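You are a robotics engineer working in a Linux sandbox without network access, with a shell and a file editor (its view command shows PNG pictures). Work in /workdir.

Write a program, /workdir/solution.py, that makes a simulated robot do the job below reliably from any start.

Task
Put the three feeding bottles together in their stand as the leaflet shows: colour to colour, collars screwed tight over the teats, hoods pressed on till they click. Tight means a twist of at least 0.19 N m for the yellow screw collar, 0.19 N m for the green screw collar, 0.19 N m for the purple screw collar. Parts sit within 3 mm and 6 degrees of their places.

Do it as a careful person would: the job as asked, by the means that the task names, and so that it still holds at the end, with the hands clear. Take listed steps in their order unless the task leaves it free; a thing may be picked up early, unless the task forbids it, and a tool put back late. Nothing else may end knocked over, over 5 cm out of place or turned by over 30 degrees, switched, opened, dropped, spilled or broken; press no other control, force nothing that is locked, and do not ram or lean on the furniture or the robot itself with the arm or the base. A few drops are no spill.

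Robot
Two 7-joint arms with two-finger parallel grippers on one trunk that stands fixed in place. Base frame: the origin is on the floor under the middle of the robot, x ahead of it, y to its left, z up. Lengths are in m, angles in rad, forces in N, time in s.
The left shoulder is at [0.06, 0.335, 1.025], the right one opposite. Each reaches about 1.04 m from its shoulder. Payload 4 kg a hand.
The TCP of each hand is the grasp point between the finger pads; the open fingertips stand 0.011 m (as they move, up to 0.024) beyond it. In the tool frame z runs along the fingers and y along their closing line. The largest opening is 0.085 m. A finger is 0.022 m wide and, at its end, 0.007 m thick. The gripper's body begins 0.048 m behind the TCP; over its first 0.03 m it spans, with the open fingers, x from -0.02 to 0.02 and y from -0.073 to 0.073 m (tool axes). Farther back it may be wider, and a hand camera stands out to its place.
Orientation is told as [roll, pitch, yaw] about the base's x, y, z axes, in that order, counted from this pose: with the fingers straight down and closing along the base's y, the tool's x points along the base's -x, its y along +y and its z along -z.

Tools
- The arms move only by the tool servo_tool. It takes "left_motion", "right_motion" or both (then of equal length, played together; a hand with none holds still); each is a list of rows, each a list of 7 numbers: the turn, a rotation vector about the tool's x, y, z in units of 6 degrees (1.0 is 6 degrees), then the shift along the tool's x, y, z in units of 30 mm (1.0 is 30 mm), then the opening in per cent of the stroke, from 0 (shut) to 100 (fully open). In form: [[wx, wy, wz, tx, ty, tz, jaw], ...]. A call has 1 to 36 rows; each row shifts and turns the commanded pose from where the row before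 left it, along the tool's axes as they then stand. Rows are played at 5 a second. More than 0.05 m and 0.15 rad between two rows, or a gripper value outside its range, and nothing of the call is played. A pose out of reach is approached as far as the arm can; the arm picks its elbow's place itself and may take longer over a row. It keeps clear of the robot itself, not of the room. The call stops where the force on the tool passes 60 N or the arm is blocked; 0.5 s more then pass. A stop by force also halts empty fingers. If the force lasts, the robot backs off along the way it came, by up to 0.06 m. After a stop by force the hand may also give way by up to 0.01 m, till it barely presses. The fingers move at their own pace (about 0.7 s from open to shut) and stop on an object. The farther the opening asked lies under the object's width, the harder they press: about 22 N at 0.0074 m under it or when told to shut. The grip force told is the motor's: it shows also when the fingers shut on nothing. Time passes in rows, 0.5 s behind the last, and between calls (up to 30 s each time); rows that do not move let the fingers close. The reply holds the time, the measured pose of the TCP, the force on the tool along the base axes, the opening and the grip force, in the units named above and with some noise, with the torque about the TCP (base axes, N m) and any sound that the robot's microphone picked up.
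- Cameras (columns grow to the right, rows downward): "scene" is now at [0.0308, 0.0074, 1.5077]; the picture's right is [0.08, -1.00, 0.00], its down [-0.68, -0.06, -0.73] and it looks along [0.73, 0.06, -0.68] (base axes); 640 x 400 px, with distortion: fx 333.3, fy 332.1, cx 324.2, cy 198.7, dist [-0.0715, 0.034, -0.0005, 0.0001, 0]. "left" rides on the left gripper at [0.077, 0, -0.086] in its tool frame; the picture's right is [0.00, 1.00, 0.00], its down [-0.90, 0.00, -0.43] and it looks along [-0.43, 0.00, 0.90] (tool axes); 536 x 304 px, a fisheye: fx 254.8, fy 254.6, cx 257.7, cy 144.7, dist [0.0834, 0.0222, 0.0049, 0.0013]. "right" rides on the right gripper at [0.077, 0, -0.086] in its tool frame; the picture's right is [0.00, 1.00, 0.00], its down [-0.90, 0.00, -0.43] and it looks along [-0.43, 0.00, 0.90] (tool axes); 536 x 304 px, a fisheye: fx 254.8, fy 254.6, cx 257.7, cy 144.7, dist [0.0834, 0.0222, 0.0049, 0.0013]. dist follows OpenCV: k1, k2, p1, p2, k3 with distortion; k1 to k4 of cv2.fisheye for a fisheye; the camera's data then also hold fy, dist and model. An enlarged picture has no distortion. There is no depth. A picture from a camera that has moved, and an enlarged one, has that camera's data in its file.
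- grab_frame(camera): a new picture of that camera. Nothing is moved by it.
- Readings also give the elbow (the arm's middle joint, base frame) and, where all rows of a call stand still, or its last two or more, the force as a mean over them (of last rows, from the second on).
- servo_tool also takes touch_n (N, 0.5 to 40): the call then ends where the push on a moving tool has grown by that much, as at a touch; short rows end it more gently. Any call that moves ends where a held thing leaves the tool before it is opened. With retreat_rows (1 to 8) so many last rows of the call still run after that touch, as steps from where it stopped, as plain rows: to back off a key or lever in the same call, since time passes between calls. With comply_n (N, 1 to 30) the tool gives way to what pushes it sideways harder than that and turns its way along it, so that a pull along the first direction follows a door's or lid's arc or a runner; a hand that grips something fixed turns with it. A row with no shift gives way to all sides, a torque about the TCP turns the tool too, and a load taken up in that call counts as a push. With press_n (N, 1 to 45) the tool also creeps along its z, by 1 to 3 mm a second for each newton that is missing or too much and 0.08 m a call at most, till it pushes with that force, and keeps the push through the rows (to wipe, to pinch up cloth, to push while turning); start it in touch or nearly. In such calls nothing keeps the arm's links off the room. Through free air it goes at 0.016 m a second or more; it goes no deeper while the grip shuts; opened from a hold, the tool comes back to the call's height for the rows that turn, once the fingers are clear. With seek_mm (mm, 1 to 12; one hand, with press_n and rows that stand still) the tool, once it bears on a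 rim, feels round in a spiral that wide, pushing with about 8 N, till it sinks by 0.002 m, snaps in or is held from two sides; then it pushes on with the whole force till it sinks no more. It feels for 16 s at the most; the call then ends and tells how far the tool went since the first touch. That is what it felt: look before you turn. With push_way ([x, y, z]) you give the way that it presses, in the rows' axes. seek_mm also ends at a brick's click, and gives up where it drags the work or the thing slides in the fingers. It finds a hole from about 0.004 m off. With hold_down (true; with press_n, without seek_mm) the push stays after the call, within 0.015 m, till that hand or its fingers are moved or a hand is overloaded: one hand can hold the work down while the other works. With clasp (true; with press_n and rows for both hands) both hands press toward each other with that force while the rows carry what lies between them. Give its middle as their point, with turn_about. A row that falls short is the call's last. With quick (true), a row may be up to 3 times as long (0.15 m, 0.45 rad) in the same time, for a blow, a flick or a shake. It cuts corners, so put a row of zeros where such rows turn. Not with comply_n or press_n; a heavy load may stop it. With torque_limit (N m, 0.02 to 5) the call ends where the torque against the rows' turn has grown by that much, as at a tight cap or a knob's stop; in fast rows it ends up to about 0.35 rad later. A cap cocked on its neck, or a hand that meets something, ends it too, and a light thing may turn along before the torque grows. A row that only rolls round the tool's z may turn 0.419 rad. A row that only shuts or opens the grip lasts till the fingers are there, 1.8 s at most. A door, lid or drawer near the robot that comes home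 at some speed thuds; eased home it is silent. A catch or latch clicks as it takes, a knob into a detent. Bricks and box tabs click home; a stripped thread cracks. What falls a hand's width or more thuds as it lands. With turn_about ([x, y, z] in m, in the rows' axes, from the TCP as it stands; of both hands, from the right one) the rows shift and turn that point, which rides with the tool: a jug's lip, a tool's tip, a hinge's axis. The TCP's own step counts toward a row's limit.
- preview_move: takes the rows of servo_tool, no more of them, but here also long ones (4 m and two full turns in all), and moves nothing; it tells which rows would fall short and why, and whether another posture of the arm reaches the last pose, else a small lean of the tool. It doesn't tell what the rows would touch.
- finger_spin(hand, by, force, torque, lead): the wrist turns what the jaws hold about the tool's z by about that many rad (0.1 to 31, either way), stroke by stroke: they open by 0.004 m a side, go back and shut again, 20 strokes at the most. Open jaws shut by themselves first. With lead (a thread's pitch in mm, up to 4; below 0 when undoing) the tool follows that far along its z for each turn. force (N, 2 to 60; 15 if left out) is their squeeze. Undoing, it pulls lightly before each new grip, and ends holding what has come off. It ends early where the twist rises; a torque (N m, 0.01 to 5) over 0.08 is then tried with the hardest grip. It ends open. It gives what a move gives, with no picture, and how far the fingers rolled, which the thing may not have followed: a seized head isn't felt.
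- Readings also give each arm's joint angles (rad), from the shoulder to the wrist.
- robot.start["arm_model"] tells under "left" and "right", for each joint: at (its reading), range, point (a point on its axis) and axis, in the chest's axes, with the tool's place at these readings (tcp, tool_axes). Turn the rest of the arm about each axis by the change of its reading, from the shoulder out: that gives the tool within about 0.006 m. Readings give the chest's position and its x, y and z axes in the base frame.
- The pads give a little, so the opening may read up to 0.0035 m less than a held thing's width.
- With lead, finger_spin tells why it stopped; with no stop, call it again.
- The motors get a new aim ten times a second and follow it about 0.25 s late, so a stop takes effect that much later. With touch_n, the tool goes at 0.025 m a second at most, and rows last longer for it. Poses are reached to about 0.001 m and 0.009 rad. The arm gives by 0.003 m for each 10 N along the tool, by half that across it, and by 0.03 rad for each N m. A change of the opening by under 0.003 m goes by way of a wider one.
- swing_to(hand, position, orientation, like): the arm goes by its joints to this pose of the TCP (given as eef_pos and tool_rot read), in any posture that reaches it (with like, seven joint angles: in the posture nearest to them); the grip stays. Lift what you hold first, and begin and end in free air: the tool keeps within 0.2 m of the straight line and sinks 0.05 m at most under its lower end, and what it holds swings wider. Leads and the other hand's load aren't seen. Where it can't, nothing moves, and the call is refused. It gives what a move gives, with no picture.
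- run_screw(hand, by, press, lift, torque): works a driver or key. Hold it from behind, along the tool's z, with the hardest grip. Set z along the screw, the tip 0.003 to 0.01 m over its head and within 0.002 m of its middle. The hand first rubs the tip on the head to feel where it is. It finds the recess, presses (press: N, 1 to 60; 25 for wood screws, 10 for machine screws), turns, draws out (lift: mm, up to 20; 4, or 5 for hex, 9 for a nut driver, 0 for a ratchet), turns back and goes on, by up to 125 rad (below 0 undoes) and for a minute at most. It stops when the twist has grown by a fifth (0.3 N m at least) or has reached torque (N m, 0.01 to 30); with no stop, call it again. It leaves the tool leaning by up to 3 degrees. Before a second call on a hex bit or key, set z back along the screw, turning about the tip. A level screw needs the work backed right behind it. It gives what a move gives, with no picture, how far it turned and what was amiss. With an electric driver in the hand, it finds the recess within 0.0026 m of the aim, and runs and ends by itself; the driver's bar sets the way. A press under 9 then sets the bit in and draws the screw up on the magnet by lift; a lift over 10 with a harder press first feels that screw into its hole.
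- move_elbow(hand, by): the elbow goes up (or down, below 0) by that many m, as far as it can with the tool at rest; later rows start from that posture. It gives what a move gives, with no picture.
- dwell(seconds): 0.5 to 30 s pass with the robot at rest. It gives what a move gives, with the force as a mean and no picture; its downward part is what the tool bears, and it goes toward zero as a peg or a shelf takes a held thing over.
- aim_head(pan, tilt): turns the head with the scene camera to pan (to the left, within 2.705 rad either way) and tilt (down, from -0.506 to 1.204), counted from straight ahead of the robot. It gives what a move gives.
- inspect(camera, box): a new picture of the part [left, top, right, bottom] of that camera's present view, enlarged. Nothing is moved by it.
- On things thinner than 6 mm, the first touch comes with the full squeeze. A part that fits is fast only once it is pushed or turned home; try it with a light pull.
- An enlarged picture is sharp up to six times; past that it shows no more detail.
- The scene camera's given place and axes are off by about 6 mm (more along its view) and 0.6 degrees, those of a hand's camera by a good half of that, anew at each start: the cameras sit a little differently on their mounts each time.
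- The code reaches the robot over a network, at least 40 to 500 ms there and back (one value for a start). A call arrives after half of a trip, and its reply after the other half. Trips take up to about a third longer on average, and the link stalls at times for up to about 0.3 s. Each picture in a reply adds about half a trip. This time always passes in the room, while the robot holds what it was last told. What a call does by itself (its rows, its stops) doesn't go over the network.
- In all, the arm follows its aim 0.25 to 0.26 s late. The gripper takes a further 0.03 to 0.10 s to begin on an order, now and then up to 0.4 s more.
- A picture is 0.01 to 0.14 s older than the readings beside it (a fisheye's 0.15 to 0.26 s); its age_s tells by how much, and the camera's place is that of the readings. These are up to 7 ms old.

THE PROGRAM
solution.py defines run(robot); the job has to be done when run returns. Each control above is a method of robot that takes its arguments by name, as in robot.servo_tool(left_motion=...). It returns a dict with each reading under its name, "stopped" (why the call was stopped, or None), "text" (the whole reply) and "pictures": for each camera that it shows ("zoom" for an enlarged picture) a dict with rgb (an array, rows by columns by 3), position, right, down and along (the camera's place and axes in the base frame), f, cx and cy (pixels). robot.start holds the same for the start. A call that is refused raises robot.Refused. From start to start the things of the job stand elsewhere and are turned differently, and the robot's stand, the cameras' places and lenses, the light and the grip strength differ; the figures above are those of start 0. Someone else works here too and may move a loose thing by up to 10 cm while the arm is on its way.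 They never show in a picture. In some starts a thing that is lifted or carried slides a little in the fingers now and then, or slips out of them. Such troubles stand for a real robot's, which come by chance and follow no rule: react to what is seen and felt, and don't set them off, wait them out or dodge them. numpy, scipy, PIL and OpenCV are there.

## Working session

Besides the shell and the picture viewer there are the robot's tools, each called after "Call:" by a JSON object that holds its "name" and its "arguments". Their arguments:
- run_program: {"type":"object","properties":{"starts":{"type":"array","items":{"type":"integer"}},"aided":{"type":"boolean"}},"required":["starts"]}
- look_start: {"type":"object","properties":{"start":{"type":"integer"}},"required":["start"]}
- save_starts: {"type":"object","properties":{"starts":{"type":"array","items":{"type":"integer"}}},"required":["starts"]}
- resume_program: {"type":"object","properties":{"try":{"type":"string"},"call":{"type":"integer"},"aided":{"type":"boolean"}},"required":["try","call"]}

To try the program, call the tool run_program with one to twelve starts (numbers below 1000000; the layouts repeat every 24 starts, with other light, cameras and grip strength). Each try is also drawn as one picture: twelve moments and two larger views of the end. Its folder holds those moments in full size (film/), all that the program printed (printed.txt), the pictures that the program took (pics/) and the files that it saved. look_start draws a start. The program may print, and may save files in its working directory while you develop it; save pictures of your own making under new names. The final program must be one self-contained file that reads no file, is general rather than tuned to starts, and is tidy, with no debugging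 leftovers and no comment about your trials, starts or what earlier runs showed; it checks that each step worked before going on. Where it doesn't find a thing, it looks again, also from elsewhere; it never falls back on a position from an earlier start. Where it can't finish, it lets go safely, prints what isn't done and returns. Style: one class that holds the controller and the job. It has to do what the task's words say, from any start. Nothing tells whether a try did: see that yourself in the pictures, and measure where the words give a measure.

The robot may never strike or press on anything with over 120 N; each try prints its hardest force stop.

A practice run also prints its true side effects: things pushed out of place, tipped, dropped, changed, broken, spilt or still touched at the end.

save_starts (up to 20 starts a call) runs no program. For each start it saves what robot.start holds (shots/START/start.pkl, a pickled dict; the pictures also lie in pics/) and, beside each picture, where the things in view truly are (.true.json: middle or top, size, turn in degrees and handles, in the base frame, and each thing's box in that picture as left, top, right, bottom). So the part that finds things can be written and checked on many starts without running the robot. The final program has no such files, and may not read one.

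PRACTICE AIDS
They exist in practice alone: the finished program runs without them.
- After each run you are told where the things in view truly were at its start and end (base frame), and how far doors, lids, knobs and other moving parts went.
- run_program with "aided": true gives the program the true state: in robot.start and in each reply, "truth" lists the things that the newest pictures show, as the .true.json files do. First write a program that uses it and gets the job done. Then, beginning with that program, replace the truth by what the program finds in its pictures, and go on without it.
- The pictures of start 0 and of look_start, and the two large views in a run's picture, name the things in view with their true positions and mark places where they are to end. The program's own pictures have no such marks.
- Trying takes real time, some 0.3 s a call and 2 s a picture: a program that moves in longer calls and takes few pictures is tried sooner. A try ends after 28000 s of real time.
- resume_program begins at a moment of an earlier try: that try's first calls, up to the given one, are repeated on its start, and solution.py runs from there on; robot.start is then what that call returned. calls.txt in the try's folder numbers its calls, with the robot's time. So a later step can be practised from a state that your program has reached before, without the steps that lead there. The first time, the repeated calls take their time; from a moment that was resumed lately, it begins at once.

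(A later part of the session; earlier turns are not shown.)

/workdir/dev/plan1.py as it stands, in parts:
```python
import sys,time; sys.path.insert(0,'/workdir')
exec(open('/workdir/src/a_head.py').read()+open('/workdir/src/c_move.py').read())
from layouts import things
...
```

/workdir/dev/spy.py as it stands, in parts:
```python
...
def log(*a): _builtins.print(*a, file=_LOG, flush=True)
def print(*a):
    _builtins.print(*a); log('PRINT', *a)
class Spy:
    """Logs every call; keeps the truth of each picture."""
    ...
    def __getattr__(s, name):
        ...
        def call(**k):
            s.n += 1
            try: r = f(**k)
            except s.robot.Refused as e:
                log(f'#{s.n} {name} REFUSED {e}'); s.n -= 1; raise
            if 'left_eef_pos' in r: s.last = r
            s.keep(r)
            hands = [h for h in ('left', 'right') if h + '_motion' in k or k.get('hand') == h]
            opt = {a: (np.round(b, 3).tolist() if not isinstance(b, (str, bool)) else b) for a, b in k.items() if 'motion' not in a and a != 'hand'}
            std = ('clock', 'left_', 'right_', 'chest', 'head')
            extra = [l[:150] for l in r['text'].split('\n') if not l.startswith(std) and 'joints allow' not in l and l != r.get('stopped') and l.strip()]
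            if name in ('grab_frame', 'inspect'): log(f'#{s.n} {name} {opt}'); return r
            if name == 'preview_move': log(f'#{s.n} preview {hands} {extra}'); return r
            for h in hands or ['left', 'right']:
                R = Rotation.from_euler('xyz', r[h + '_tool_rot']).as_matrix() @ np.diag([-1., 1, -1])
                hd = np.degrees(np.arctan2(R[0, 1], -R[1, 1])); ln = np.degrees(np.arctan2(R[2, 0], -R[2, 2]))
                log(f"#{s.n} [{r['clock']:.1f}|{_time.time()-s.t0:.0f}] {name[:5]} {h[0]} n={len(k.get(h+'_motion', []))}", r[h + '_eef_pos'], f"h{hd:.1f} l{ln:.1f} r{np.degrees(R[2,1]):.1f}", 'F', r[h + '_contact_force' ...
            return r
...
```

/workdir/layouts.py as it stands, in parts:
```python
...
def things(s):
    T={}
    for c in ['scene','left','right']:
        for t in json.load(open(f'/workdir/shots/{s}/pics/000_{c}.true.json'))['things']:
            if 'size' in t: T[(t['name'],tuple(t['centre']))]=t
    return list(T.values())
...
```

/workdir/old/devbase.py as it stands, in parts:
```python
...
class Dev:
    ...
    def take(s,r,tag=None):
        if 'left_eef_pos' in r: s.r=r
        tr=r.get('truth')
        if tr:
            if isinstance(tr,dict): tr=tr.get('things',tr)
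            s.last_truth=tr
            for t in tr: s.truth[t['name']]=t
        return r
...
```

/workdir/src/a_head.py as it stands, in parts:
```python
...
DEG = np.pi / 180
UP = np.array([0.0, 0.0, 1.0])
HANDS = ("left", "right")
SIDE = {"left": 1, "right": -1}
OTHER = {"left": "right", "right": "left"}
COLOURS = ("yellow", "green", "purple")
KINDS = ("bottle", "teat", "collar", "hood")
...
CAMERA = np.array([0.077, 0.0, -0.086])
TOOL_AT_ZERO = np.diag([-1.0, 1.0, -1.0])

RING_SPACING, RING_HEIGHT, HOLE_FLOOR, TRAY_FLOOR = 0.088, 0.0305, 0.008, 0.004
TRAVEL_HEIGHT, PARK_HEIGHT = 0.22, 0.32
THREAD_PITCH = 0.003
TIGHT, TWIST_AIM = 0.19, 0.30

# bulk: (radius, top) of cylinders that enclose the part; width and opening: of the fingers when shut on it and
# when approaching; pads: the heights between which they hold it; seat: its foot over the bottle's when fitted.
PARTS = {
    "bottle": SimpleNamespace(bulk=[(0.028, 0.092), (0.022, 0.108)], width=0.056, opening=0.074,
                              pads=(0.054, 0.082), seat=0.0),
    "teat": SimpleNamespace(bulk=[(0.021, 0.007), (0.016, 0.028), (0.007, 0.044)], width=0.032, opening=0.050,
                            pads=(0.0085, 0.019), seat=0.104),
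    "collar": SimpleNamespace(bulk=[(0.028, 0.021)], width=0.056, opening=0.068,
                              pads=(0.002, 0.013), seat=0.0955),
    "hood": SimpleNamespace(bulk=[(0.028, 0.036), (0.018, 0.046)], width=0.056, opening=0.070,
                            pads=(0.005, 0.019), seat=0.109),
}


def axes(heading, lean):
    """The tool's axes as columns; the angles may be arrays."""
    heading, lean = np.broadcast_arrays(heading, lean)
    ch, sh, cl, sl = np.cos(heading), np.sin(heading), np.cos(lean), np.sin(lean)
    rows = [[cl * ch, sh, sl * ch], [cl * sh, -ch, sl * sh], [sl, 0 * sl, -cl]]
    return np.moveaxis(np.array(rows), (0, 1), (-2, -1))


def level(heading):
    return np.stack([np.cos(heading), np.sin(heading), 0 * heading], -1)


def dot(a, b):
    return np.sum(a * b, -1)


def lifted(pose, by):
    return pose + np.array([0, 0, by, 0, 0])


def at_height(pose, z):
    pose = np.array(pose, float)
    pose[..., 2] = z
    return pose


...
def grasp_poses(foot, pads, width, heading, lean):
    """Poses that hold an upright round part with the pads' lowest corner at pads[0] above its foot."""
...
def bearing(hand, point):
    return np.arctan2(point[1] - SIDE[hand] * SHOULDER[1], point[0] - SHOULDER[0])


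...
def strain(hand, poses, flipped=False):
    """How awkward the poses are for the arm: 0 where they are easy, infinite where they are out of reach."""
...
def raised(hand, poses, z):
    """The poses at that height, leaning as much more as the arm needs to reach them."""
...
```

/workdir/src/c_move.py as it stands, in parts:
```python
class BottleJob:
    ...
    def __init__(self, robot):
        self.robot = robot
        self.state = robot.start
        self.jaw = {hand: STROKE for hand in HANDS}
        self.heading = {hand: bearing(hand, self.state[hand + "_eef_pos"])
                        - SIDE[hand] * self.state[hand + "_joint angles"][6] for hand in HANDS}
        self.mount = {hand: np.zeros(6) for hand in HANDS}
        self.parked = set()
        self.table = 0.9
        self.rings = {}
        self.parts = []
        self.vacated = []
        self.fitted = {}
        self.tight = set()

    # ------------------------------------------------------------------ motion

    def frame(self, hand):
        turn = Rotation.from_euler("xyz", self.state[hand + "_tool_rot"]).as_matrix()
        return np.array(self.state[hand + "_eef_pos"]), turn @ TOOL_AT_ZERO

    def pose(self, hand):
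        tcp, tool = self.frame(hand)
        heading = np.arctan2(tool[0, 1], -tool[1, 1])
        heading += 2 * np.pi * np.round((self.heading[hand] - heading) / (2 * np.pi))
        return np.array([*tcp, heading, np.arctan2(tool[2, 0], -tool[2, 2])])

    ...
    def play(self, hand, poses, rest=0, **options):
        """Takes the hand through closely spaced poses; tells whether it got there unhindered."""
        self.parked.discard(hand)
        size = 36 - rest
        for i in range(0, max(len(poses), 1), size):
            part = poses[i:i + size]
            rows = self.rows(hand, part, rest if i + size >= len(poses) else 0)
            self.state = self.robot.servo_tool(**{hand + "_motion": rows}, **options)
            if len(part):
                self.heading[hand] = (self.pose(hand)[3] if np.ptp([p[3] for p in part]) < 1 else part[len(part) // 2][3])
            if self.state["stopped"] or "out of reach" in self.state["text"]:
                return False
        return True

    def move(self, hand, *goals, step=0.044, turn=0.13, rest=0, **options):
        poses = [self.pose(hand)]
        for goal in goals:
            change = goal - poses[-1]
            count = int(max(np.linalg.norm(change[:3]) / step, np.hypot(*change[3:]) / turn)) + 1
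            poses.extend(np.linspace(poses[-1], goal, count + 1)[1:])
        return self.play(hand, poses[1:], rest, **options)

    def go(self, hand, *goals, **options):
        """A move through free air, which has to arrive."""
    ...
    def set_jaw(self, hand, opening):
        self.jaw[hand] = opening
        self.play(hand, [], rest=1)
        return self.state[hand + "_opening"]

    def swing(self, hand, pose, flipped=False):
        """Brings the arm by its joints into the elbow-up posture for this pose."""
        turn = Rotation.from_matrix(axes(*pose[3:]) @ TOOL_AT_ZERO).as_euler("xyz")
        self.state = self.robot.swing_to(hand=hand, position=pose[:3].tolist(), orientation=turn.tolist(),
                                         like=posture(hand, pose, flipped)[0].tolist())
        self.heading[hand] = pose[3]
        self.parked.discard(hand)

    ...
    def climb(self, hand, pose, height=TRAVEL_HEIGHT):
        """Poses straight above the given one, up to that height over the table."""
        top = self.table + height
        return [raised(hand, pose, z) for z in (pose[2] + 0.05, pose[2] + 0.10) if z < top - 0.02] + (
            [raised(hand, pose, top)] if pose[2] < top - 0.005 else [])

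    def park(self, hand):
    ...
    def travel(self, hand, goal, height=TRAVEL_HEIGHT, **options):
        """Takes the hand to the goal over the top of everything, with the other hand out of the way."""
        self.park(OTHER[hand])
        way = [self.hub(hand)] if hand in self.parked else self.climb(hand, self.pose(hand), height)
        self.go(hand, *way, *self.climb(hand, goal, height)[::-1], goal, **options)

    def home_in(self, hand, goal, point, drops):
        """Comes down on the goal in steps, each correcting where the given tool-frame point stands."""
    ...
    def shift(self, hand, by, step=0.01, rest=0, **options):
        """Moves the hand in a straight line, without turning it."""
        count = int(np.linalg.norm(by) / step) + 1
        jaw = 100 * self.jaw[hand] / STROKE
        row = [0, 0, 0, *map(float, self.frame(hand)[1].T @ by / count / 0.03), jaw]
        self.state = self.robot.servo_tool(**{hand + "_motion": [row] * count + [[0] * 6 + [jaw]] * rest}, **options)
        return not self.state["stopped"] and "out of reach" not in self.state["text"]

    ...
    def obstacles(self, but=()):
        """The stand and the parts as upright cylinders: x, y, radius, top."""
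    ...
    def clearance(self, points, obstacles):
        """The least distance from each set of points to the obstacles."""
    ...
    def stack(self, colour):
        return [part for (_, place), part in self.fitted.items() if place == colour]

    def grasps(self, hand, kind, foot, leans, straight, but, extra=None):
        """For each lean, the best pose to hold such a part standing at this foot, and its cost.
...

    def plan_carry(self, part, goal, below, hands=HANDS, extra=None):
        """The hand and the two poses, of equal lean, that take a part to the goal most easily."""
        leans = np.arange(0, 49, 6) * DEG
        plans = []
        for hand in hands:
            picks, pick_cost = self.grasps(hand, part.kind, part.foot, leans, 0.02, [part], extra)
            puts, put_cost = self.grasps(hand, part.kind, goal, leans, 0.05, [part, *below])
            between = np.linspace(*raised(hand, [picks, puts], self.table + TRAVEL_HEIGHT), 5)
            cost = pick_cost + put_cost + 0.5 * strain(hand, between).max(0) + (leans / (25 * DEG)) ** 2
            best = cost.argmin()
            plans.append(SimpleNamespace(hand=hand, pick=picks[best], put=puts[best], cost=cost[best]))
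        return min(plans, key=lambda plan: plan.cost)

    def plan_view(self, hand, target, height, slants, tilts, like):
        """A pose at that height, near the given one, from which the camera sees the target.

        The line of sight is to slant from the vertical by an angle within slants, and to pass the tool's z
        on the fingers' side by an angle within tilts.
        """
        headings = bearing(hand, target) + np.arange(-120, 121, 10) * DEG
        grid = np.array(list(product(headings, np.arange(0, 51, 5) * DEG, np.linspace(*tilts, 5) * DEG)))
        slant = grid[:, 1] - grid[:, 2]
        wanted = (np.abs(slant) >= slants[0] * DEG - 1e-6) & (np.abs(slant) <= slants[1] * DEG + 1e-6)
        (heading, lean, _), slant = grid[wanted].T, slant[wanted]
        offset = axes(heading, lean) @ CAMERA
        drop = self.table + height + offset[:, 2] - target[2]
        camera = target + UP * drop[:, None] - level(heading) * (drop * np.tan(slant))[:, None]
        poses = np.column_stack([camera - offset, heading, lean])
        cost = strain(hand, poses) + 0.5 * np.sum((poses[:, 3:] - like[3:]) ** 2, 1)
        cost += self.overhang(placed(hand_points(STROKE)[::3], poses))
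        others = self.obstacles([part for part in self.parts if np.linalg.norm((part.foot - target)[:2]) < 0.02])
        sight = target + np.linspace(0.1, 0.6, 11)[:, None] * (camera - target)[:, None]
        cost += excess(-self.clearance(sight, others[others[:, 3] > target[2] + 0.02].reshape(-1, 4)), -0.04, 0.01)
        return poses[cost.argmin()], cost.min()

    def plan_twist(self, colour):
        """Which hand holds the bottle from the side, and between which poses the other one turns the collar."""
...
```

View /workdir/view/b.png

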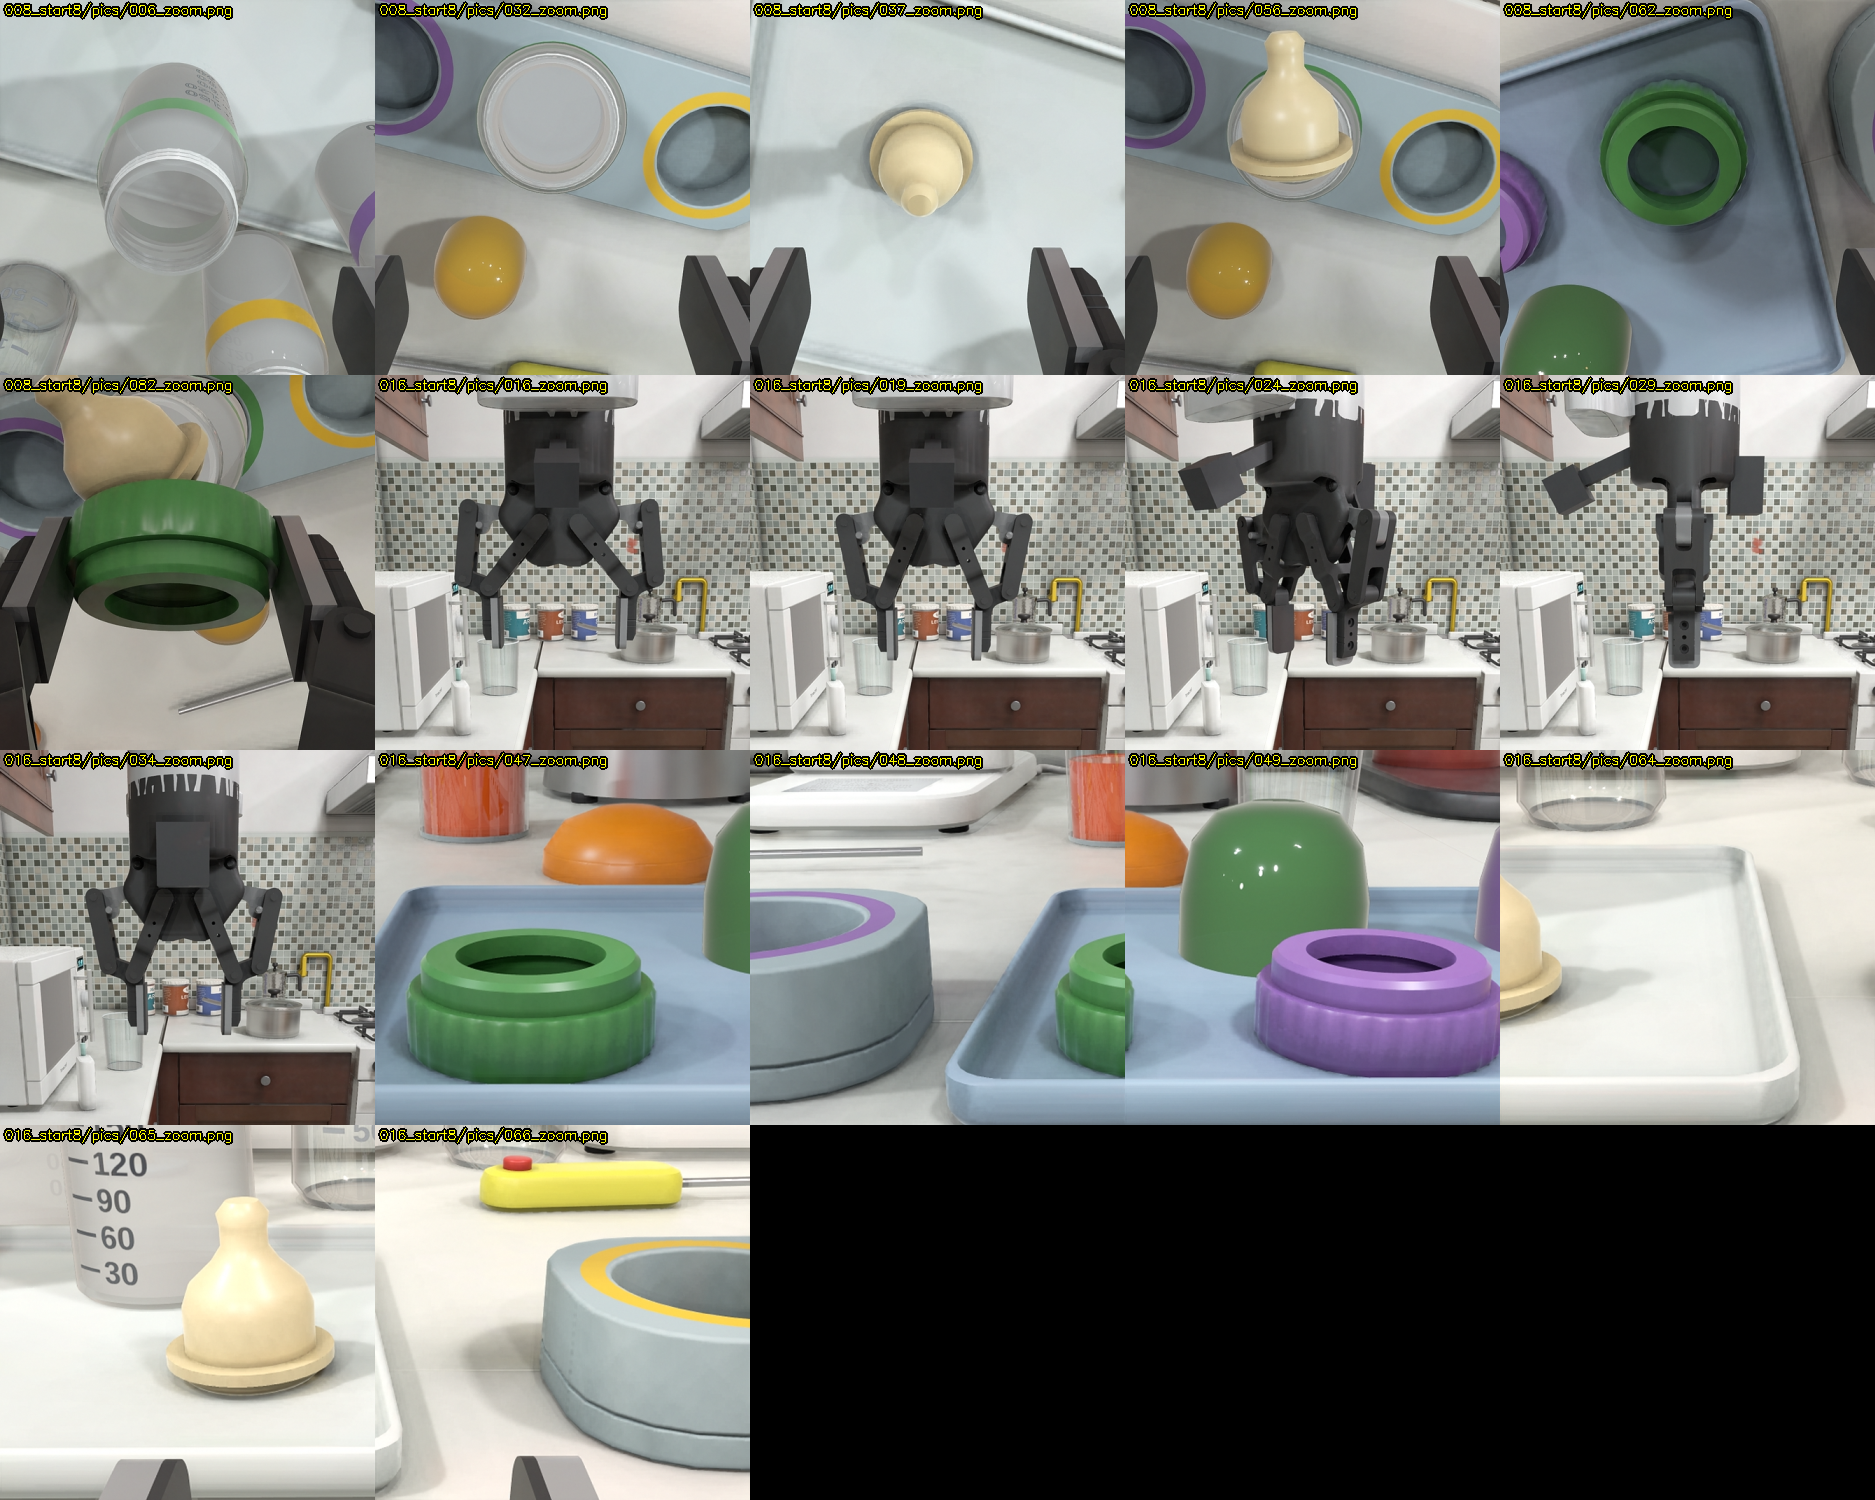

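```bash
cd /workdir && python3 - <<'E'
import re
s=open('src/a_head.py').read()
old=s[s.index("# bulk:"):s.index("def axes")]
new='''# bulk: (radius, top) of cylinders that enclose the part; width and opening: of the fingers when shut on it and
# when approaching; pads: the heights between which they hold it; seat: its foot over the bottle's when set on;
# entry: how far over its seat the fit gets close.
PARTS = {
    "bottle": SimpleNamespace(bulk=[(0.028, 0.092), (0.022, 0.108)], width=0.056, opening=0.074,
                              pads=(0.054, 0.082), seat=0.0, entry=0.0225),
    "teat": SimpleNamespace(bulk=[(0.021, 0.007), (0.016, 0.028), (0.007, 0.044)], width=0.032, opening=0.050,
                            pads=(0.0085, 0.019), seat=0.104, entry=0.004),
    "collar": SimpleNamespace(bulk=[(0.028, 0.021)], width=0.056, opening=0.068,
                              pads=(0.002, 0.013), seat=0.0995, entry=0.012),
    "hood": SimpleNamespace(bulk=[(0.028, 0.036), (0.018, 0.046)], width=0.056, opening=0.070,
                            pads=(0.005, 0.019), seat=0.109, entry=0.008),
}
COLLAR_HOME = 0.0955


'''
s=s.replace(old,new)
s=s.replace('''def dot(a, b):''','''def middle(part):
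    return part.foot + part.axis * PARTS[part.kind].bulk[-1][1] / 2


def dot(a, b):''')
open('src/a_head.py','w').write(s)

s=open('src/c_move.py').read()
s=s.replace('''        self.heading = {hand: bearing(hand, self.state[hand + "_eef_pos"])
                        - SIDE[hand] * self.state[hand + "_joint angles"][6] for hand in HANDS}
''','')
s=s.replace('''        heading += 2 * np.pi * np.round((self.heading[hand] - heading) / (2 * np.pi))
''','''        if abs(heading) > 2.4 and heading * SIDE[hand] * self.state[hand + "_joint angles"][6] > 0:
            heading -= 2 * np.pi * np.sign(heading)
''')
s=s.replace('''            part = poses[i:i + size]
            rows = self.rows(hand, part, rest if i + size >= len(poses) else 0)
''','''            rows = self.rows(hand, poses[i:i + size], rest if i + size >= len(poses) else 0)
''')
s=s.replace('''            if len(part):
                self.heading[hand] = (self.pose(hand)[3] if np.ptp([p[3] for p in part]) < 1 else part[len(part) // 2][3])
''','')
s=s.replace('''        self.heading[hand] = pose[3]
''','')
s=s.replace('''        self.tight = set()
''','''        self.tight = set()
        self.held = None
''')
open('src/c_move.py','w').write(s)
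E
cat > src/e_job.py <<'E'

    # ---------------------------------------------------------------- handling

    def observe(self, hand, target, like, laden=False, banded=False):
        """Takes the hand to where its camera has a good view of the target."""
        tilts = (5, 10) if laden else (8, 32)
        view, _ = self.plan_view(hand, target, TRAVEL_HEIGHT, (22, 34) if banded else (0, 26), tilts, like)
        self.travel(hand, view, rest=3)

    def lower(self, hand, pose, rest=0):
        """Comes down on the pose from above, stopping at any touch; tells whether it got there."""
        here = self.pose(hand)
        way = [step for step in self.climb(hand, pose)[::-1] if step[2] < here[2] + 0.005]
        if np.abs(here - (way + [pose])[0]).max() > 0.01 and here[2] > self.table + TRAVEL_HEIGHT - 0.01:
            self.go(hand, way.pop(0) if way else pose)
        return self.move(hand, *way, pose, step=0.02, rest=rest, touch_n=4)

    def withdraw(self, hand):
        """Takes the hand straight up from among the things."""
        self.go(hand, *self.climb(hand, self.pose(hand)) or [self.pose(hand)], step=0.025)

    def pick(self, plan, part):
        """Takes a loose part; tells whether it is in the hand."""
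        hand, shape, planned = plan.hand, PARTS[part.kind], part.foot.copy()
        self.jaw[hand] = shape.opening
        self.observe(hand, middle(part), plan.pick, banded=part.kind == "bottle")
        if not self.review(hand, part) or not self.locate(hand, part) or np.linalg.norm(part.foot - planned) > 0.012:
            return False
        pose, seen = plan.pick + np.r_[part.foot - planned, 0, 0], part.foot.copy()
        arrived = self.lower(hand, lifted(pose, shape.bulk[-1][1] - shape.pads[0] + 0.012), rest=2)
        if not (arrived and self.locate(hand, part, rough=True) and np.linalg.norm(part.foot - seen) < 0.005):
            self.withdraw(hand)
            return False
        pose[:3] += part.foot - seen
        if not self.home_in(hand, pose, np.zeros(3), (0.008, 0)):
            self.withdraw(hand)
            return False
        if abs(self.set_jaw(hand, 0) - shape.width + 0.001) > 0.004:
            self.set_jaw(hand, shape.opening)
            self.withdraw(hand)
            return False
        tcp, tool = self.frame(hand)
        self.held = SimpleNamespace(hand=hand, part=part, foot=(part.foot - tcp) @ tool * [1, 0, 1], axis=UP @ tool)
        self.check_grip()
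        self.vacated.append(part.foot.copy())
        self.shift(hand, 0.02 * UP)
        self.withdraw(hand)
        return True

    def holding_pose(self, goal, heading):
        """The pose in which the held part stands upright with its foot at the goal."""
        lean = np.arctan2(self.held.axis[0], -self.held.axis[2])
        return np.array([*goal - axes(heading, lean) @ self.held.foot, heading, lean])

    def held_foot(self):
        tcp, tool = self.frame(self.held.hand)
        return tcp + tool @ self.held.foot

    def insert(self, goal, heading):
        """Lowers the held part onto its seat, feeling round if it catches; tells whether it is there."""
        hand, kind = self.held.hand, self.held.part.kind
        entry = PARTS[kind].entry
        for offset in [0 * UP, *0.0012 * level(np.array([0, 3, 1, 4, 2, 5]) * np.pi / 3)]:
            pose = self.holding_pose(goal + offset, heading)
            if self.home_in(hand, pose, self.held.foot, (entry + 0.008, entry + 0.003)):
                self.shift(hand, -(entry + 0.006) * UP, step=0.0015, touch_n=3)
                if kind == "hood":
                    self.press_home(hand, goal)
                self.check_grip()
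                if self.held_foot()[2] - goal[2] < 0.0025:
                    return True
            self.shift(hand, (goal[2] + entry + 0.014 - self.held_foot()[2]) * UP)
        return False

    def press_home(self, hand, goal):
        """Presses the held hood down until it clicks."""
        for _ in range(6):
            if "snap" in self.state["text"] or self.held_foot()[2] < goal[2] - 0.002:
                return
            self.shift(hand, -0.002 * UP, rest=1)

    def let_go(self):
        hand, part = self.held.hand, self.held.part
        part.foot, self.held = self.held_foot(), None
        self.set_jaw(hand, PARTS[part.kind].opening)
        self.shift(hand, 0.03 * UP)
        self.withdraw(hand)

    def seat(self, kind, colour):
        """Where the foot of that part belongs."""
        centre = self.stack(colour)[-1].foot if self.stack(colour) else self.rings[colour]
        return np.array([*centre[:2], self.table + HOLE_FLOOR + PARTS[kind].seat])

    def fit(self, part, colour, plan):
        """Takes a loose part to its place in the stand."""
        if not self.pick(plan, part):
            return
        hand, shape = plan.hand, PARTS[part.kind]
        for _ in range(3):
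            below = self.stack(colour)
            self.observe(hand, middle(below[-1]) if below else self.rings[colour], plan.put, True, part.kind == "teat")
            if not self.locate_stand(hand, colour):
                raise RuntimeError("the stand is not where it was")
            self.check_grip()
            goal = self.seat(part.kind, colour)
            over = self.holding_pose(goal + (shape.entry + 0.02) * UP, plan.put[3])
            if self.lower(hand, over, rest=2):
                self.check_grip()
                if self.insert(goal, plan.put[3]):
                    break
            self.withdraw(hand)
        else:
            raise RuntimeError(f"the {part.kind} does not go onto its place")
        self.let_go()
        self.fitted[part.kind, colour] = part
        self.observe(hand, middle(part), plan.put, banded=part.kind == "bottle")
        self.locate(hand, part)

    def set_aside(self, part):
        """Moves a loose part to the place, left free by another one, from which it is easiest to take."""
        others = self.obstacles([part])
        spots = [spot for spot in self.vacated if self.clearance(spot[None] + 0.005 * UP, others) > 0.04]
        plans = [(self.plan_carry(part, spot, []), spot) for spot in spots]
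        plan, spot = min(plans, key=lambda pair: pair[0].cost, default=(None, None))
        if plan is None or not np.isfinite(plan.cost) or not self.pick(plan, part):
            return
        self.vacated.pop()
        self.travel(plan.hand, raised(plan.hand, plan.put, self.table + TRAVEL_HEIGHT), rest=2)
        self.check_grip()
        self.lower(plan.hand, self.holding_pose(spot + 0.008 * UP, plan.put[3]))
        self.shift(plan.hand, -0.014 * UP, step=0.0015, touch_n=3)
        self.let_go()

    # -------------------------------------------------------------- tightening

    def take_hold(self, hand, hold, colour):
        """Grips the bottle from the side, so that it cannot turn in the stand."""
        bottle = self.fitted["bottle", colour]
        planned = bottle.foot.copy()
        above = at_height(hold.back, self.table + PARK_HEIGHT - 0.04)
        self.jaw[hand] = PARTS["bottle"].opening
        self.go(hand, self.hub(hand))
        self.swing(hand, above, hold.flipped)
        self.go(hand, lifted(hold.back, 0.09))
        if not (self.move(hand, hold.back, step=0.02, rest=3, touch_n=4) and self.locate(hand, bottle)):
            return False
        if np.linalg.norm(bottle.foot - planned) > 0.008:
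            return False
        pose = hold.pose + np.r_[bottle.foot - planned, 0, 0]
        return (self.move(hand, pose, step=0.02, touch_n=3) and self.home_in(hand, pose, np.zeros(3), (0,))
                and abs(self.set_jaw(hand, 0) - PARTS["bottle"].width) < 0.005)

    def give_up_hold(self, hand, hold):
        self.set_jaw(hand, PARTS["bottle"].opening)
        self.go(hand, hold.back, at_height(hold.back, self.table + PARK_HEIGHT - 0.04), step=0.03)
        self.swing(hand, self.hub(hand))
        self.park(hand)

    def twist(self, hand, centre):
        """The mean torque about the upright through the centre with which the hand is resisted."""
        self.state = self.robot.dwell(seconds=1.5)
        lever = self.frame(hand)[0] - centre
        return self.state[hand + "_torque"][2] + np.cross(lever, self.state[hand + "_contact_force"])[2]

    def screw(self, hand, plan, collar):
        """Turns the collar stroke by stroke until it is tight; tells whether it is."""
        shape, (first, last) = PARTS["collar"], plan.headings
        headings = np.linspace(first, last, int((first - last) / 0.13) + 2)
        foot = np.array([*collar.foot[:2], self.table + HOLE_FLOOR + COLLAR_HOME])
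        stroke = grasp_poses(foot, (0.0, 0.013), shape.width, headings, plan.lean)
        if not self.lower(hand, lifted(stroke[0], 0.008)):
            return False
        down = (-UP @ axes(*stroke[0, 3:])).tolist()
        for count in range(int(4 * 2 * np.pi / (first - last))):
            self.home_in(hand, stroke[0], np.zeros(3), (0,))
            zero = self.twist(hand, foot)
            if abs(self.set_jaw(hand, 0) - shape.width) > 0.005:
                return False
            turned = count * (first - last)
            press = dict(press_n=5, push_way=down) if turned < 2 * np.pi else {}
            sinking = stroke.copy()
            sinking[:, 2] -= THREAD_PITCH * (first - headings) / (2 * np.pi)
            self.play(hand, sinking[1:], torque_limit=TWIST_AIM, **press)
            twist = self.twist(hand, foot) - zero
            self.note(f"stroke {count} twist {twist:.3f}")
            self.set_jaw(hand, shape.opening)
            if twist > TIGHT + 0.06:
                return True
            self.play(hand, stroke[headings > self.pose(hand)[3] + 0.01][::-1])
        return False

    def tighten(self, colour):
        collar = self.fitted["collar", colour]
        plan = self.plan_twist(colour)
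        if not np.isfinite(plan.cost):
            raise RuntimeError(f"the hands cannot both get at the {colour} bottle")
        hand, holder = plan.hand, OTHER[plan.hand]
        for each in HANDS:
            self.park(each)
        if self.take_hold(holder, plan.hold, colour):
            self.jaw[hand] = PARTS["collar"].opening
            over = grasp_poses(collar.foot, (0.0, 0.013), PARTS["collar"].width, plan.headings[0], plan.lean)
            self.go(hand, self.hub(hand), raised(hand, over, self.table + TRAVEL_HEIGHT), rest=3)
            if self.locate(hand, collar) and self.screw(hand, plan, collar):
                collar.foot[2] = self.table + HOLE_FLOOR + COLLAR_HOME
                self.tight.add(colour)
            self.set_jaw(hand, PARTS["collar"].opening)
            self.shift(hand, 0.03 * UP)
            self.park(hand)
            self.locate(holder, collar)
        self.give_up_hold(holder, plan.hold)

    # --------------------------------------------------------------------- job

    def loose(self, kinds=KINDS):
        return [part for part in self.parts
                if part.kind in kinds and not any(part is other for other in self.fitted.values())]

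    def choose(self, kind):
        """The next part of this kind, its colour and its plan: the farthest one that is easy, else the easiest."""
        options = []
        for part in sorted(self.loose([kind]), key=lambda part: -part.foot[0]):
            for colour in COLOURS:
                if (kind, colour) not in self.fitted and part.colour in (colour, None):
                    options.append((part, colour, self.plan_carry(part, self.seat(kind, colour), self.stack(colour))))
            if any(plan.cost < 8 for _, _, plan in options):
                break
        return min(options, key=lambda option: option[2].cost)

    def walled_in(self, part):
        """Whether the part will be hard to take once the parts before it stand in the stand."""
        if min(np.linalg.norm((part.foot - ring)[:2]) for ring in self.rings.values()) > 0.16:
            return False
        earlier = KINDS[:KINDS.index(part.kind)]
        present = self.parts
        self.parts = self.loose(KINDS[KINDS.index(part.kind):]) + [
            SimpleNamespace(kind=kind, foot=self.seat(kind, colour)) for kind in earlier for colour in COLOURS]
        cost = min(self.grasps(hand, part.kind, part.foot, LEANS, 0.02, [part])[1].min() for hand in HANDS)
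        self.parts = present
        return cost > 10

    def assemble(self, kind):
        for _ in range(12):
            if all((kind, colour) in self.fitted for colour in COLOURS):
                return
            if kind == "bottle" and self.fitted:
                for part in filter(self.walled_in, self.loose(KINDS[1:])):
                    self.set_aside(part)
            part, colour, plan = self.choose(kind)
            self.note(f"FIT {colour} {kind} {plan.hand} cost {plan.cost:.1f} pick {plan.pick} put {plan.put}")
            if not np.isfinite(plan.cost):
                raise RuntimeError(f"no hand can get at the {colour} {kind}")
            self.fit(part, colour, plan)
        raise RuntimeError(f"a {kind} could not be fitted")

    def get_ready(self):
        """Lifts both hands and turns their cameras to the front."""
        for hand in HANDS:
            start, hub = self.pose(hand), self.hub(hand)
            up = at_height(start, max(start[2], self.table + PARK_HEIGHT))
            self.go(hand, up, np.r_[0.40, hub[1], up[2:]], np.r_[0.40, hub[1], up[2], hub[3:]])

    def run(self):
        self.get_ready()
        self.survey()
        for kind in KINDS:
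            self.assemble(kind)
            if kind == "collar":
                for colour in COLOURS:
                    for _ in range(3):
                        if colour not in self.tight:
                            self.tighten(colour)
        for hand in HANDS:
            self.park(hand)
E
cat > src/d_see.py <<'E'

    # ------------------------------------------------------------------ seeing

    def picture(self, hand, centre=None, radius=0.0):
        """A picture from the hand's camera: the whole view, or enlarged round a ball in the room."""
        if centre is None:
            return self.robot.grab_frame(camera=hand)["pictures"][hand]
        lens = self.robot.start["pictures"][hand]
        tcp, tool = self.frame(hand)
        seen = ((centre - tcp) @ tool - CAMERA) @ CAMERA_AXES
        column, row = fisheye(seen, lens)
        half = max(lens["f"] * np.arcsin(min(radius / np.linalg.norm(seen), 0.6)), 30)
        height, width = lens["rgb"].shape[:2]
        column, row = np.clip(column, half, width - half), np.clip(row, min(half, 100), height - min(half, 100))
        box = [column - half, max(row - half, 0), column + half, min(row + half, height)]
        return self.robot.inspect(camera=hand, box=[int(edge) for edge in box])["pictures"]["zoom"]

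    def survey_poses(self, hand):
        across = (0.58, 0.40, 0.22, 0.04) if hand == "left" else (-0.36, -0.17, 0.02)
        return [np.array([0.50 if i % 2 else 0.43, y, self.table + PARK_HEIGHT, 0, 38 * DEG]) for i, y in enumerate(across)]

    def calibration_poses(self, hand):
        """Poses from which the camera sees the stand from several sides and in several parts of its view."""
        stand, poses = self.rings[COLOURS[1]], []
        for turn, lean, tilt, aside in ((-60, 30, 12, 0.04), (-10, 48, 12, -0.06), (10, 22, 20, 0.06), (60, 30, 12, -0.04)):
            heading = bearing(hand, stand) + turn * DEG
            options = []
            for more in np.arange(0, 25, 4):
                tool = axes(heading, (lean + more) * DEG)
                sight = tool @ [-np.sin(tilt * DEG), 0, np.cos(tilt * DEG)]
                tcp = stand + aside * tool[:, 1] - 0.3 * sight - tool @ CAMERA
                tcp -= sight * max(0, self.table + TRAVEL_HEIGHT - tcp[2]) / -sight[2]
                options.append(np.array([*tcp, heading, (lean + more) * DEG]))
            cost = strain(hand, np.array(options)) + np.arange(len(options))
            if np.isfinite(cost.min()):
                poses.append(options[cost.argmin()])
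        return poses
E
python3 - <<'E'
s=open('/workdir/src/a_head.py').read()
s=s.replace('''TOOL_AT_ZERO =''','''CAMERA_AXES = Rotation.from_euler("zy", [90, -25.5], degrees=True).as_matrix()
TOOL_AT_ZERO =''')
s=s.replace('''THREAD_PITCH =''','''LEANS = np.arange(0, 49, 6) * DEG
THREAD_PITCH =''')
s+='''

def fisheye(seen, lens):
    """The pixels at which points, given in the camera's axes, appear in its whole view."""
    out = np.maximum(np.hypot(seen[..., 0], seen[..., 1]), 1e-9)
    angle = np.arctan2(out, seen[..., 2])
    radius = angle * np.polyval([*lens["dist"][::-1], 1], angle ** 2)
    return seen[..., :2] * (radius / out)[..., None] * [lens["f"], lens["fy"]] + [lens["cx"], lens["cy"]]
'''
open('/workdir/src/a_head.py','w').write(s)
s=open('/workdir/src/c_move.py').read()
s=s.replace("        leans = np.arange(0, 49, 6) * DEG\n        plans = []","        plans = []")
a=s.index('def plan_carry'); b=s.index('def plan_view')
s=s[:a]+s[a:b].replace('leans','LEANS')+s[b:]
open('/workdir/src/c_move.py','w').write(s)
exec(open('/workdir/src/a_head.py').read()); print(CAMERA_AXES.round(3))
E
cat > dev/aided.py <<'E'

HALF = {'bottle': .054, 'teat': .022, 'collar': .0105, 'hood': .023}
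def kind_of(n): return 'teat' if 'teat' in n else 'collar' if 'screw collar' in n else 'hood' if 'bottle hood' in n else 'bottle' if 'feeding bottle' in n and n.split()[0] in COLOURS else None
class Aided(BottleJob):
    def note(self, text): log('NOTE', text)
    def tag(self, **k):
        self.robot.tf.write(_json.dumps({'n': -self.robot.n, 'tag': k}, default=lambda o: np.asarray(o).tolist()) + '\n'); self.robot.tf.flush()
    def true(self, part, near=None):
        near = middle(part) if near is None else near
        ts = [t for t in self.robot.truth if kind_of(t['name']) == part.kind and (part.kind == 'teat' or t['name'].split()[0] == part.colour)]
        return min(ts, key=lambda t: np.linalg.norm(np.array(t['centre']) - near), default=None)
    def true_stand(self):
        for t in self.robot.truth:
            if 'stand' in t['name']:
                for k, c in enumerate(COLOURS): self.rings[c] = np.array([*t['centre'][:2], .9305]) + (k - 1) * .088 * level(t['yaw'] * DEG)
                return t
    def gather(self):
        for t in self.robot.truth:
            kind = kind_of(t['name'])
            if not kind: continue
            colour = None if kind == 'teat' else t['name'].split()[0]
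            foot = np.array(t['centre']) - HALF[kind] * UP
            same = [p for p in self.parts if p.kind == kind and p.colour == colour]
            if kind == 'teat' and len(same) < 3: same = [p for p in same if np.linalg.norm(p.foot - foot) < 0.02]
            if not same: self.parts.append(SimpleNamespace(kind=kind, colour=colour, foot=foot, axis=UP)); continue
            p = min(same, key=lambda p: np.linalg.norm(p.foot - foot))
            if self.held and p is self.held.part: continue
            if np.linalg.norm(p.foot - foot) > 0.005 or t.get('tilt', 0) > 3: log('MOVED', t['name'], p.foot, foot, t.get('tilt')); p.foot = foot
    def survey(self):
        for hand in HANDS[::-1]:
            for pose in self.survey_poses(hand):
                self.travel(hand, pose, rest=2); self.picture(hand); self.tag(what='survey'); self.gather(); self.true_stand()
            if self.rings:
                for pose in self.calibration_poses(hand):
                    self.travel(hand, pose, rest=4); self.picture(hand, self.rings['green'], 0.14); self.tag(what='calib')
        log('parts', len(self.parts), self.rings)
    def review(self, hand, part):
        self.picture(hand); self.tag(what='review', kind=part.kind, colour=part.colour, foot=part.foot); self.gather(); return True
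    def locate(self, hand, part, rough=False):
        self.picture(hand, middle(part), PARTS[part.kind].bulk[-1][1] / 2 + 0.035)
        self.tag(what='rough' if rough else 'locate', kind=part.kind, colour=part.colour, foot=part.foot)
        t = self.true(part)
        if t is None or np.linalg.norm(np.array(t['centre']) - middle(part)) > 0.03:
            log('LOST', part.kind, part.colour, t and t['centre']); self.picture(hand); self.gather(); return False
        foot = np.array(t['centre']) - HALF[part.kind] * UP
        log('LOCATE', part.kind, part.colour, foot, (foot - part.foot) * 1e3, 'tilt', t.get('tilt', 0), 'yaw', t['yaw']); part.foot = foot
        return True
    def locate_stand(self, hand, colour):
        if self.stack(colour): return self.locate(hand, self.stack(colour)[-1])
        self.picture(hand, self.rings[colour], 0.07); self.tag(what='ring', colour=colour)
        t = self.true_stand(); log('STAND', t and (t['centre'], t['yaw'])); return t is not None
    def check_grip(self):
        h = self.held; tcp, tool = self.frame(h.hand)
        mid = tcp + tool @ (h.foot + h.axis * HALF[h.part.kind])
        self.picture(h.hand, mid, HALF[h.part.kind] + 0.03)
        self.tag(what='grip', kind=h.part.kind, colour=h.part.colour, foot=h.foot, axis=h.axis)
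        t = self.true(h.part, mid)
        if t is None: log('GRIP not seen'); return
        d = (np.array(t['centre']) - mid) @ tool; want = np.degrees(np.arccos((tool @ h.axis)[2]))
        log('GRIP', h.part.kind, (d * 1e3).round(1), f"tilt {t.get('tilt', 0)} expected {want:.1f}", 'SLID' if np.abs(d).max() > 0.0013 or abs(t.get('tilt', 0) - want) > 2 else '')
        if np.abs(d).max() > 0.03: raise RuntimeError('DROPPED ' + str(t))
        if np.abs(d).max() > 0.0009: h.foot = h.foot + d * [1, 0, 1]
def run(robot):
    job = Aided(Spy(robot))
    try: job.run()
    except Exception: print(_tb.format_exc()[-700:])
    print('clock', job.state['clock'], 'fitted', len(job.fitted), 'tight', job.tight)
E
cat > build.sh <<'E'
#!/bin/bash
cd /workdir
case $1 in
aided) cat src/a_head.py src/c_move.py src/d_see.py src/e_job.py dev/spy.py dev/aided.py > solution.py;;
esac
python3 -m py_compile solution.py && wc -l solution.py
E
chmod +x build.sh; ./build.sh aided; cat start0/pics/000_left.json
```

```text
[[ 0.    -0.903 -0.431]
 [ 1.     0.     0.   ]
 [ 0.    -0.431  0.903]]
879 solution.py
{"position": [0.3526, 0.1646, 1.2109], "right": [0.0002, 1.0, 0.0], "down": [0.9025, -0.0001, 0.4308], "along": [0.4308, -0.0001, -0.9025], "f": 254.8, "cx": 257.7, "cy": 144.7, "fy": 254.6, "dist": [0.0834, 0.0222, 0.0049, 0.0013], "model": "fisheye", "age_s": 0.204}
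```

Call:
{"name": "run_program", "arguments": {"starts": [8,0], "aided": true}}

```text
start 8: the program ran to its end; ended at 244 s after 151 calls; force stops 0; side effects: none; picture: runs/017_start8/film.png
truly, at the start (base frame, m): bottle stand middle [0.523, 0.028, 0.915], turned -89.0 degrees; yellow feeding bottle middle [0.684, 0.381, 0.954], turned 83.0 degrees; wide teat middle [0.48, 0.548, 0.922], turned 33.0 degrees; green feeding bottle middle [0.604, 0.311, 0.958], turned -107.0 degrees; wide teat middle [0.506, 0.399, 0.926], turned -139.0 degrees; purple feeding bottle middle [0.602, 0.418, 0.958], turned -70.0 degrees; wide teat middle [0.529, 0.273, 0.926], turned 8.0 degrees; yellow screw collar middle [0.53, -0.344, 0.914], turned 81.0 degrees; yellow bottle hood middle [0.637, 0.015, 0.923], turned -40.0 degrees; green screw collar middle [0.514, -0.166, 0.914], turned -90.0 degrees; green bottle hood middle [0.591, -0.242, 0.927], turned -105.0 degrees; purple screw collar middle [0.514, -0.252, 0.914], turned -90.0 degrees; purple bottle hood middle [0.602, -0.338, 0.927], turned -90.0 degrees; collar tray middle [0.558, -0.252, 0.906], turned -90.0 degrees; bottle tray middle [0.558, 0.332, 0.906], turned -90.0 degrees; squeezed orange peel middle [0.735, -0.2, 0.913], turned -90.0 degrees
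truly, at the end (base frame, m): bottle stand middle [0.523, 0.028, 0.915], turned -89.0 degrees; yellow feeding bottle middle [0.521, 0.116, 0.962], turned 53.0 degrees; wide teat middle [0.48, 0.548, 0.922], turned 33.0 degrees; green feeding bottle middle [0.523, 0.027, 0.962], turned -118.0 degrees; wide teat middle [0.506, 0.399, 0.926], turned -139.0 degrees; purple feeding bottle middle [0.524, -0.06, 0.962], turned -139.0 degrees; wide teat middle [0.529, 0.273, 0.926], turned 8.0 degrees; yellow screw collar middle [0.53, -0.344, 0.914], turned 81.0 degrees; yellow bottle hood middle [0.637, 0.015, 0.923], turned -40.0 degrees; green screw collar middle [0.514, -0.166, 0.914], turned -90.0 degrees; green bottle hood middle [0.591, -0.242, 0.927], turned -105.0 degrees; purple screw collar middle [0.514, -0.252, 0.914], turned -90.0 degrees; purple bottle hood middle [0.602, -0.338, 0.927], turned -90.0 degrees; pink baby bottle teat middle [0.825, 0.465, 1.061], turned -90.0 degrees; blue baby bottle teat middle [0.83, 0.555, 1.061], turned -90.0 degrees; pink baby bottle middle [0.825, 0.465, 0.975], turned -90.0 degrees
truly, parts that move: formula water dispenser amount dial turns from 0 (shut) to 110 (open) degrees: 0 at the start, 0 to 0 on the way, 0 at the end; probe thermometer power button slides from 0 (shut) to 2 (open) mm: -0 at the start, -0 to -0 on the way, -0 at the end; formula water dispenser start button slides from 0 (shut) to 3 (open) mm: -0 at the start, -0 to -0 on the way, -0 at the end
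solution.py:871: RuntimeWarning: invalid value encountered in arccos
  d = (np.array(t['centre']) - mid) @ tool; want = np.degrees(np.arccos((tool @ h.axis)[2]))
Traceback (most recent call last):
  File "solution.py", line 877, in run
    try: job.run()
         ~~~~~~~^^
  File "solution.py", line 764, in run
    self.assemble(kind)
    ~~~~~~~~~~~~~^^^^^^
  File "solution.py", line 751, in assemble
    raise RuntimeError(f"a {kind} could not be fitted")
RuntimeError: a teat could not be fitted

clock 244.1 fitted 3 tight set()

start 0: the program ran to its end; ended at 42 s after 18 calls; force stops 0; side effects: none; picture: runs/017_start0/film.png
truly, at the start (base frame, m): bottle stand middle [0.61, 0.04, 0.915], turned -90.0 degrees; yellow feeding bottle middle [0.734, 0.355, 0.954], turned 73.0 degrees; wide teat middle [0.544, 0.412, 0.926], turned 15.0 degrees; green feeding bottle middle [0.64, 0.251, 0.958], turned -92.0 degrees; wide teat middle [0.543, 0.327, 0.926], turned 164.0 degrees; purple feeding bottle middle [0.624, 0.418, 0.958], turned -93.0 degrees; wide teat middle [0.522, 0.136, 0.922], turned -69.0 degrees; yellow screw collar middle [0.575, -0.336, 0.914], turned -89.0 degrees; yellow bottle hood middle [0.705, 0.151, 0.923], turned 87.0 degrees; green screw collar middle [0.715, 0.017, 0.91], turned -174.0 degrees; green bottle hood middle [0.663, -0.148, 0.927], turned -167.0 degrees; purple screw collar middle [0.581, -0.211, 0.914], turned 169.0 degrees; purple bottle hood middle [0.663, -0.335, 0.927], turned -89.0 degrees; collar tray middle [0.618, -0.249, 0.906], turned -89.0 degrees; bottle tray middle [0.599, 0.338, 0.906], turned -92.0 degrees; clear feeding bottle middle [0.795, 0.26, 0.975], turned -90.0 degrees
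truly, at the end (base frame, m): bottle stand middle [0.61, 0.04, 0.915], turned -90.0 degrees; yellow feeding bottle middle [0.734, 0.355, 0.954], turned 73.0 degrees; wide teat middle [0.544, 0.412, 0.926], turned 15.0 degrees; green feeding bottle middle [0.64, 0.251, 0.958], turned -92.0 degrees; wide teat middle [0.543, 0.327, 0.926], turned 164.0 degrees; purple feeding bottle middle [0.624, 0.418, 0.958], turned -93.0 degrees; wide teat middle [0.522, 0.136, 0.922], turned -69.0 degrees; yellow screw collar middle [0.575, -0.336, 0.914], turned -89.0 degrees; yellow bottle hood middle [0.705, 0.151, 0.923], turned 87.0 degrees; green screw collar middle [0.715, 0.017, 0.91], turned -174.0 degrees; green bottle hood middle [0.663, -0.148, 0.927], turned -167.0 degrees; purple screw collar middle [0.581, -0.211, 0.914], turned 169.0 degrees; purple bottle hood middle [0.663, -0.335, 0.927], turned -89.0 degrees; bottle leaflet middle [0.673, 0.714, 1.033], turned -98.0 degrees
truly, parts that move: formula water dispenser amount dial turns from 0 (shut) to 110 (open) degrees: 0 at the start, 0 to 0 on the way, 0 at the end; probe thermometer power button slides from 0 (shut) to 2 (open) mm: -0 at the start, -0 to -0 on the way, -0 at the end
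62, in run
    self.survey()
    ~~~~~~~~~~~^^
  File "solution.py", line 844, in survey
    self.travel(hand, pose, rest=2); self.picture(hand); self.tag(what='survey'); self.gather(); self.true_stand()
    ~~~~~~~~~~~^^^^^^^^^^^^^^^^^^^^
  File "solution.py", line 293, in travel
    self.park(OTHER[hand])
    ~~~~~~~~~^^^^^^^^^^^^^
  File "solution.py", line 285, in park
    self.go(hand, *self.climb(hand, self.pose(hand)), self.hub(hand), aside)
    ~~~~~~~^^^^^^^^^^^^^^^^^^^^^^^^^^^^^^^^^^^^^^^^^^^^^^^^^^^^^^^^^^^^^^^^^
  File "solution.py", line 258, in go
    raise RuntimeError(f"the {hand} hand did not get where it was sent")
RuntimeError: the right hand did not get where it was sent

clock 42.3 fitted 0 tight set()
```

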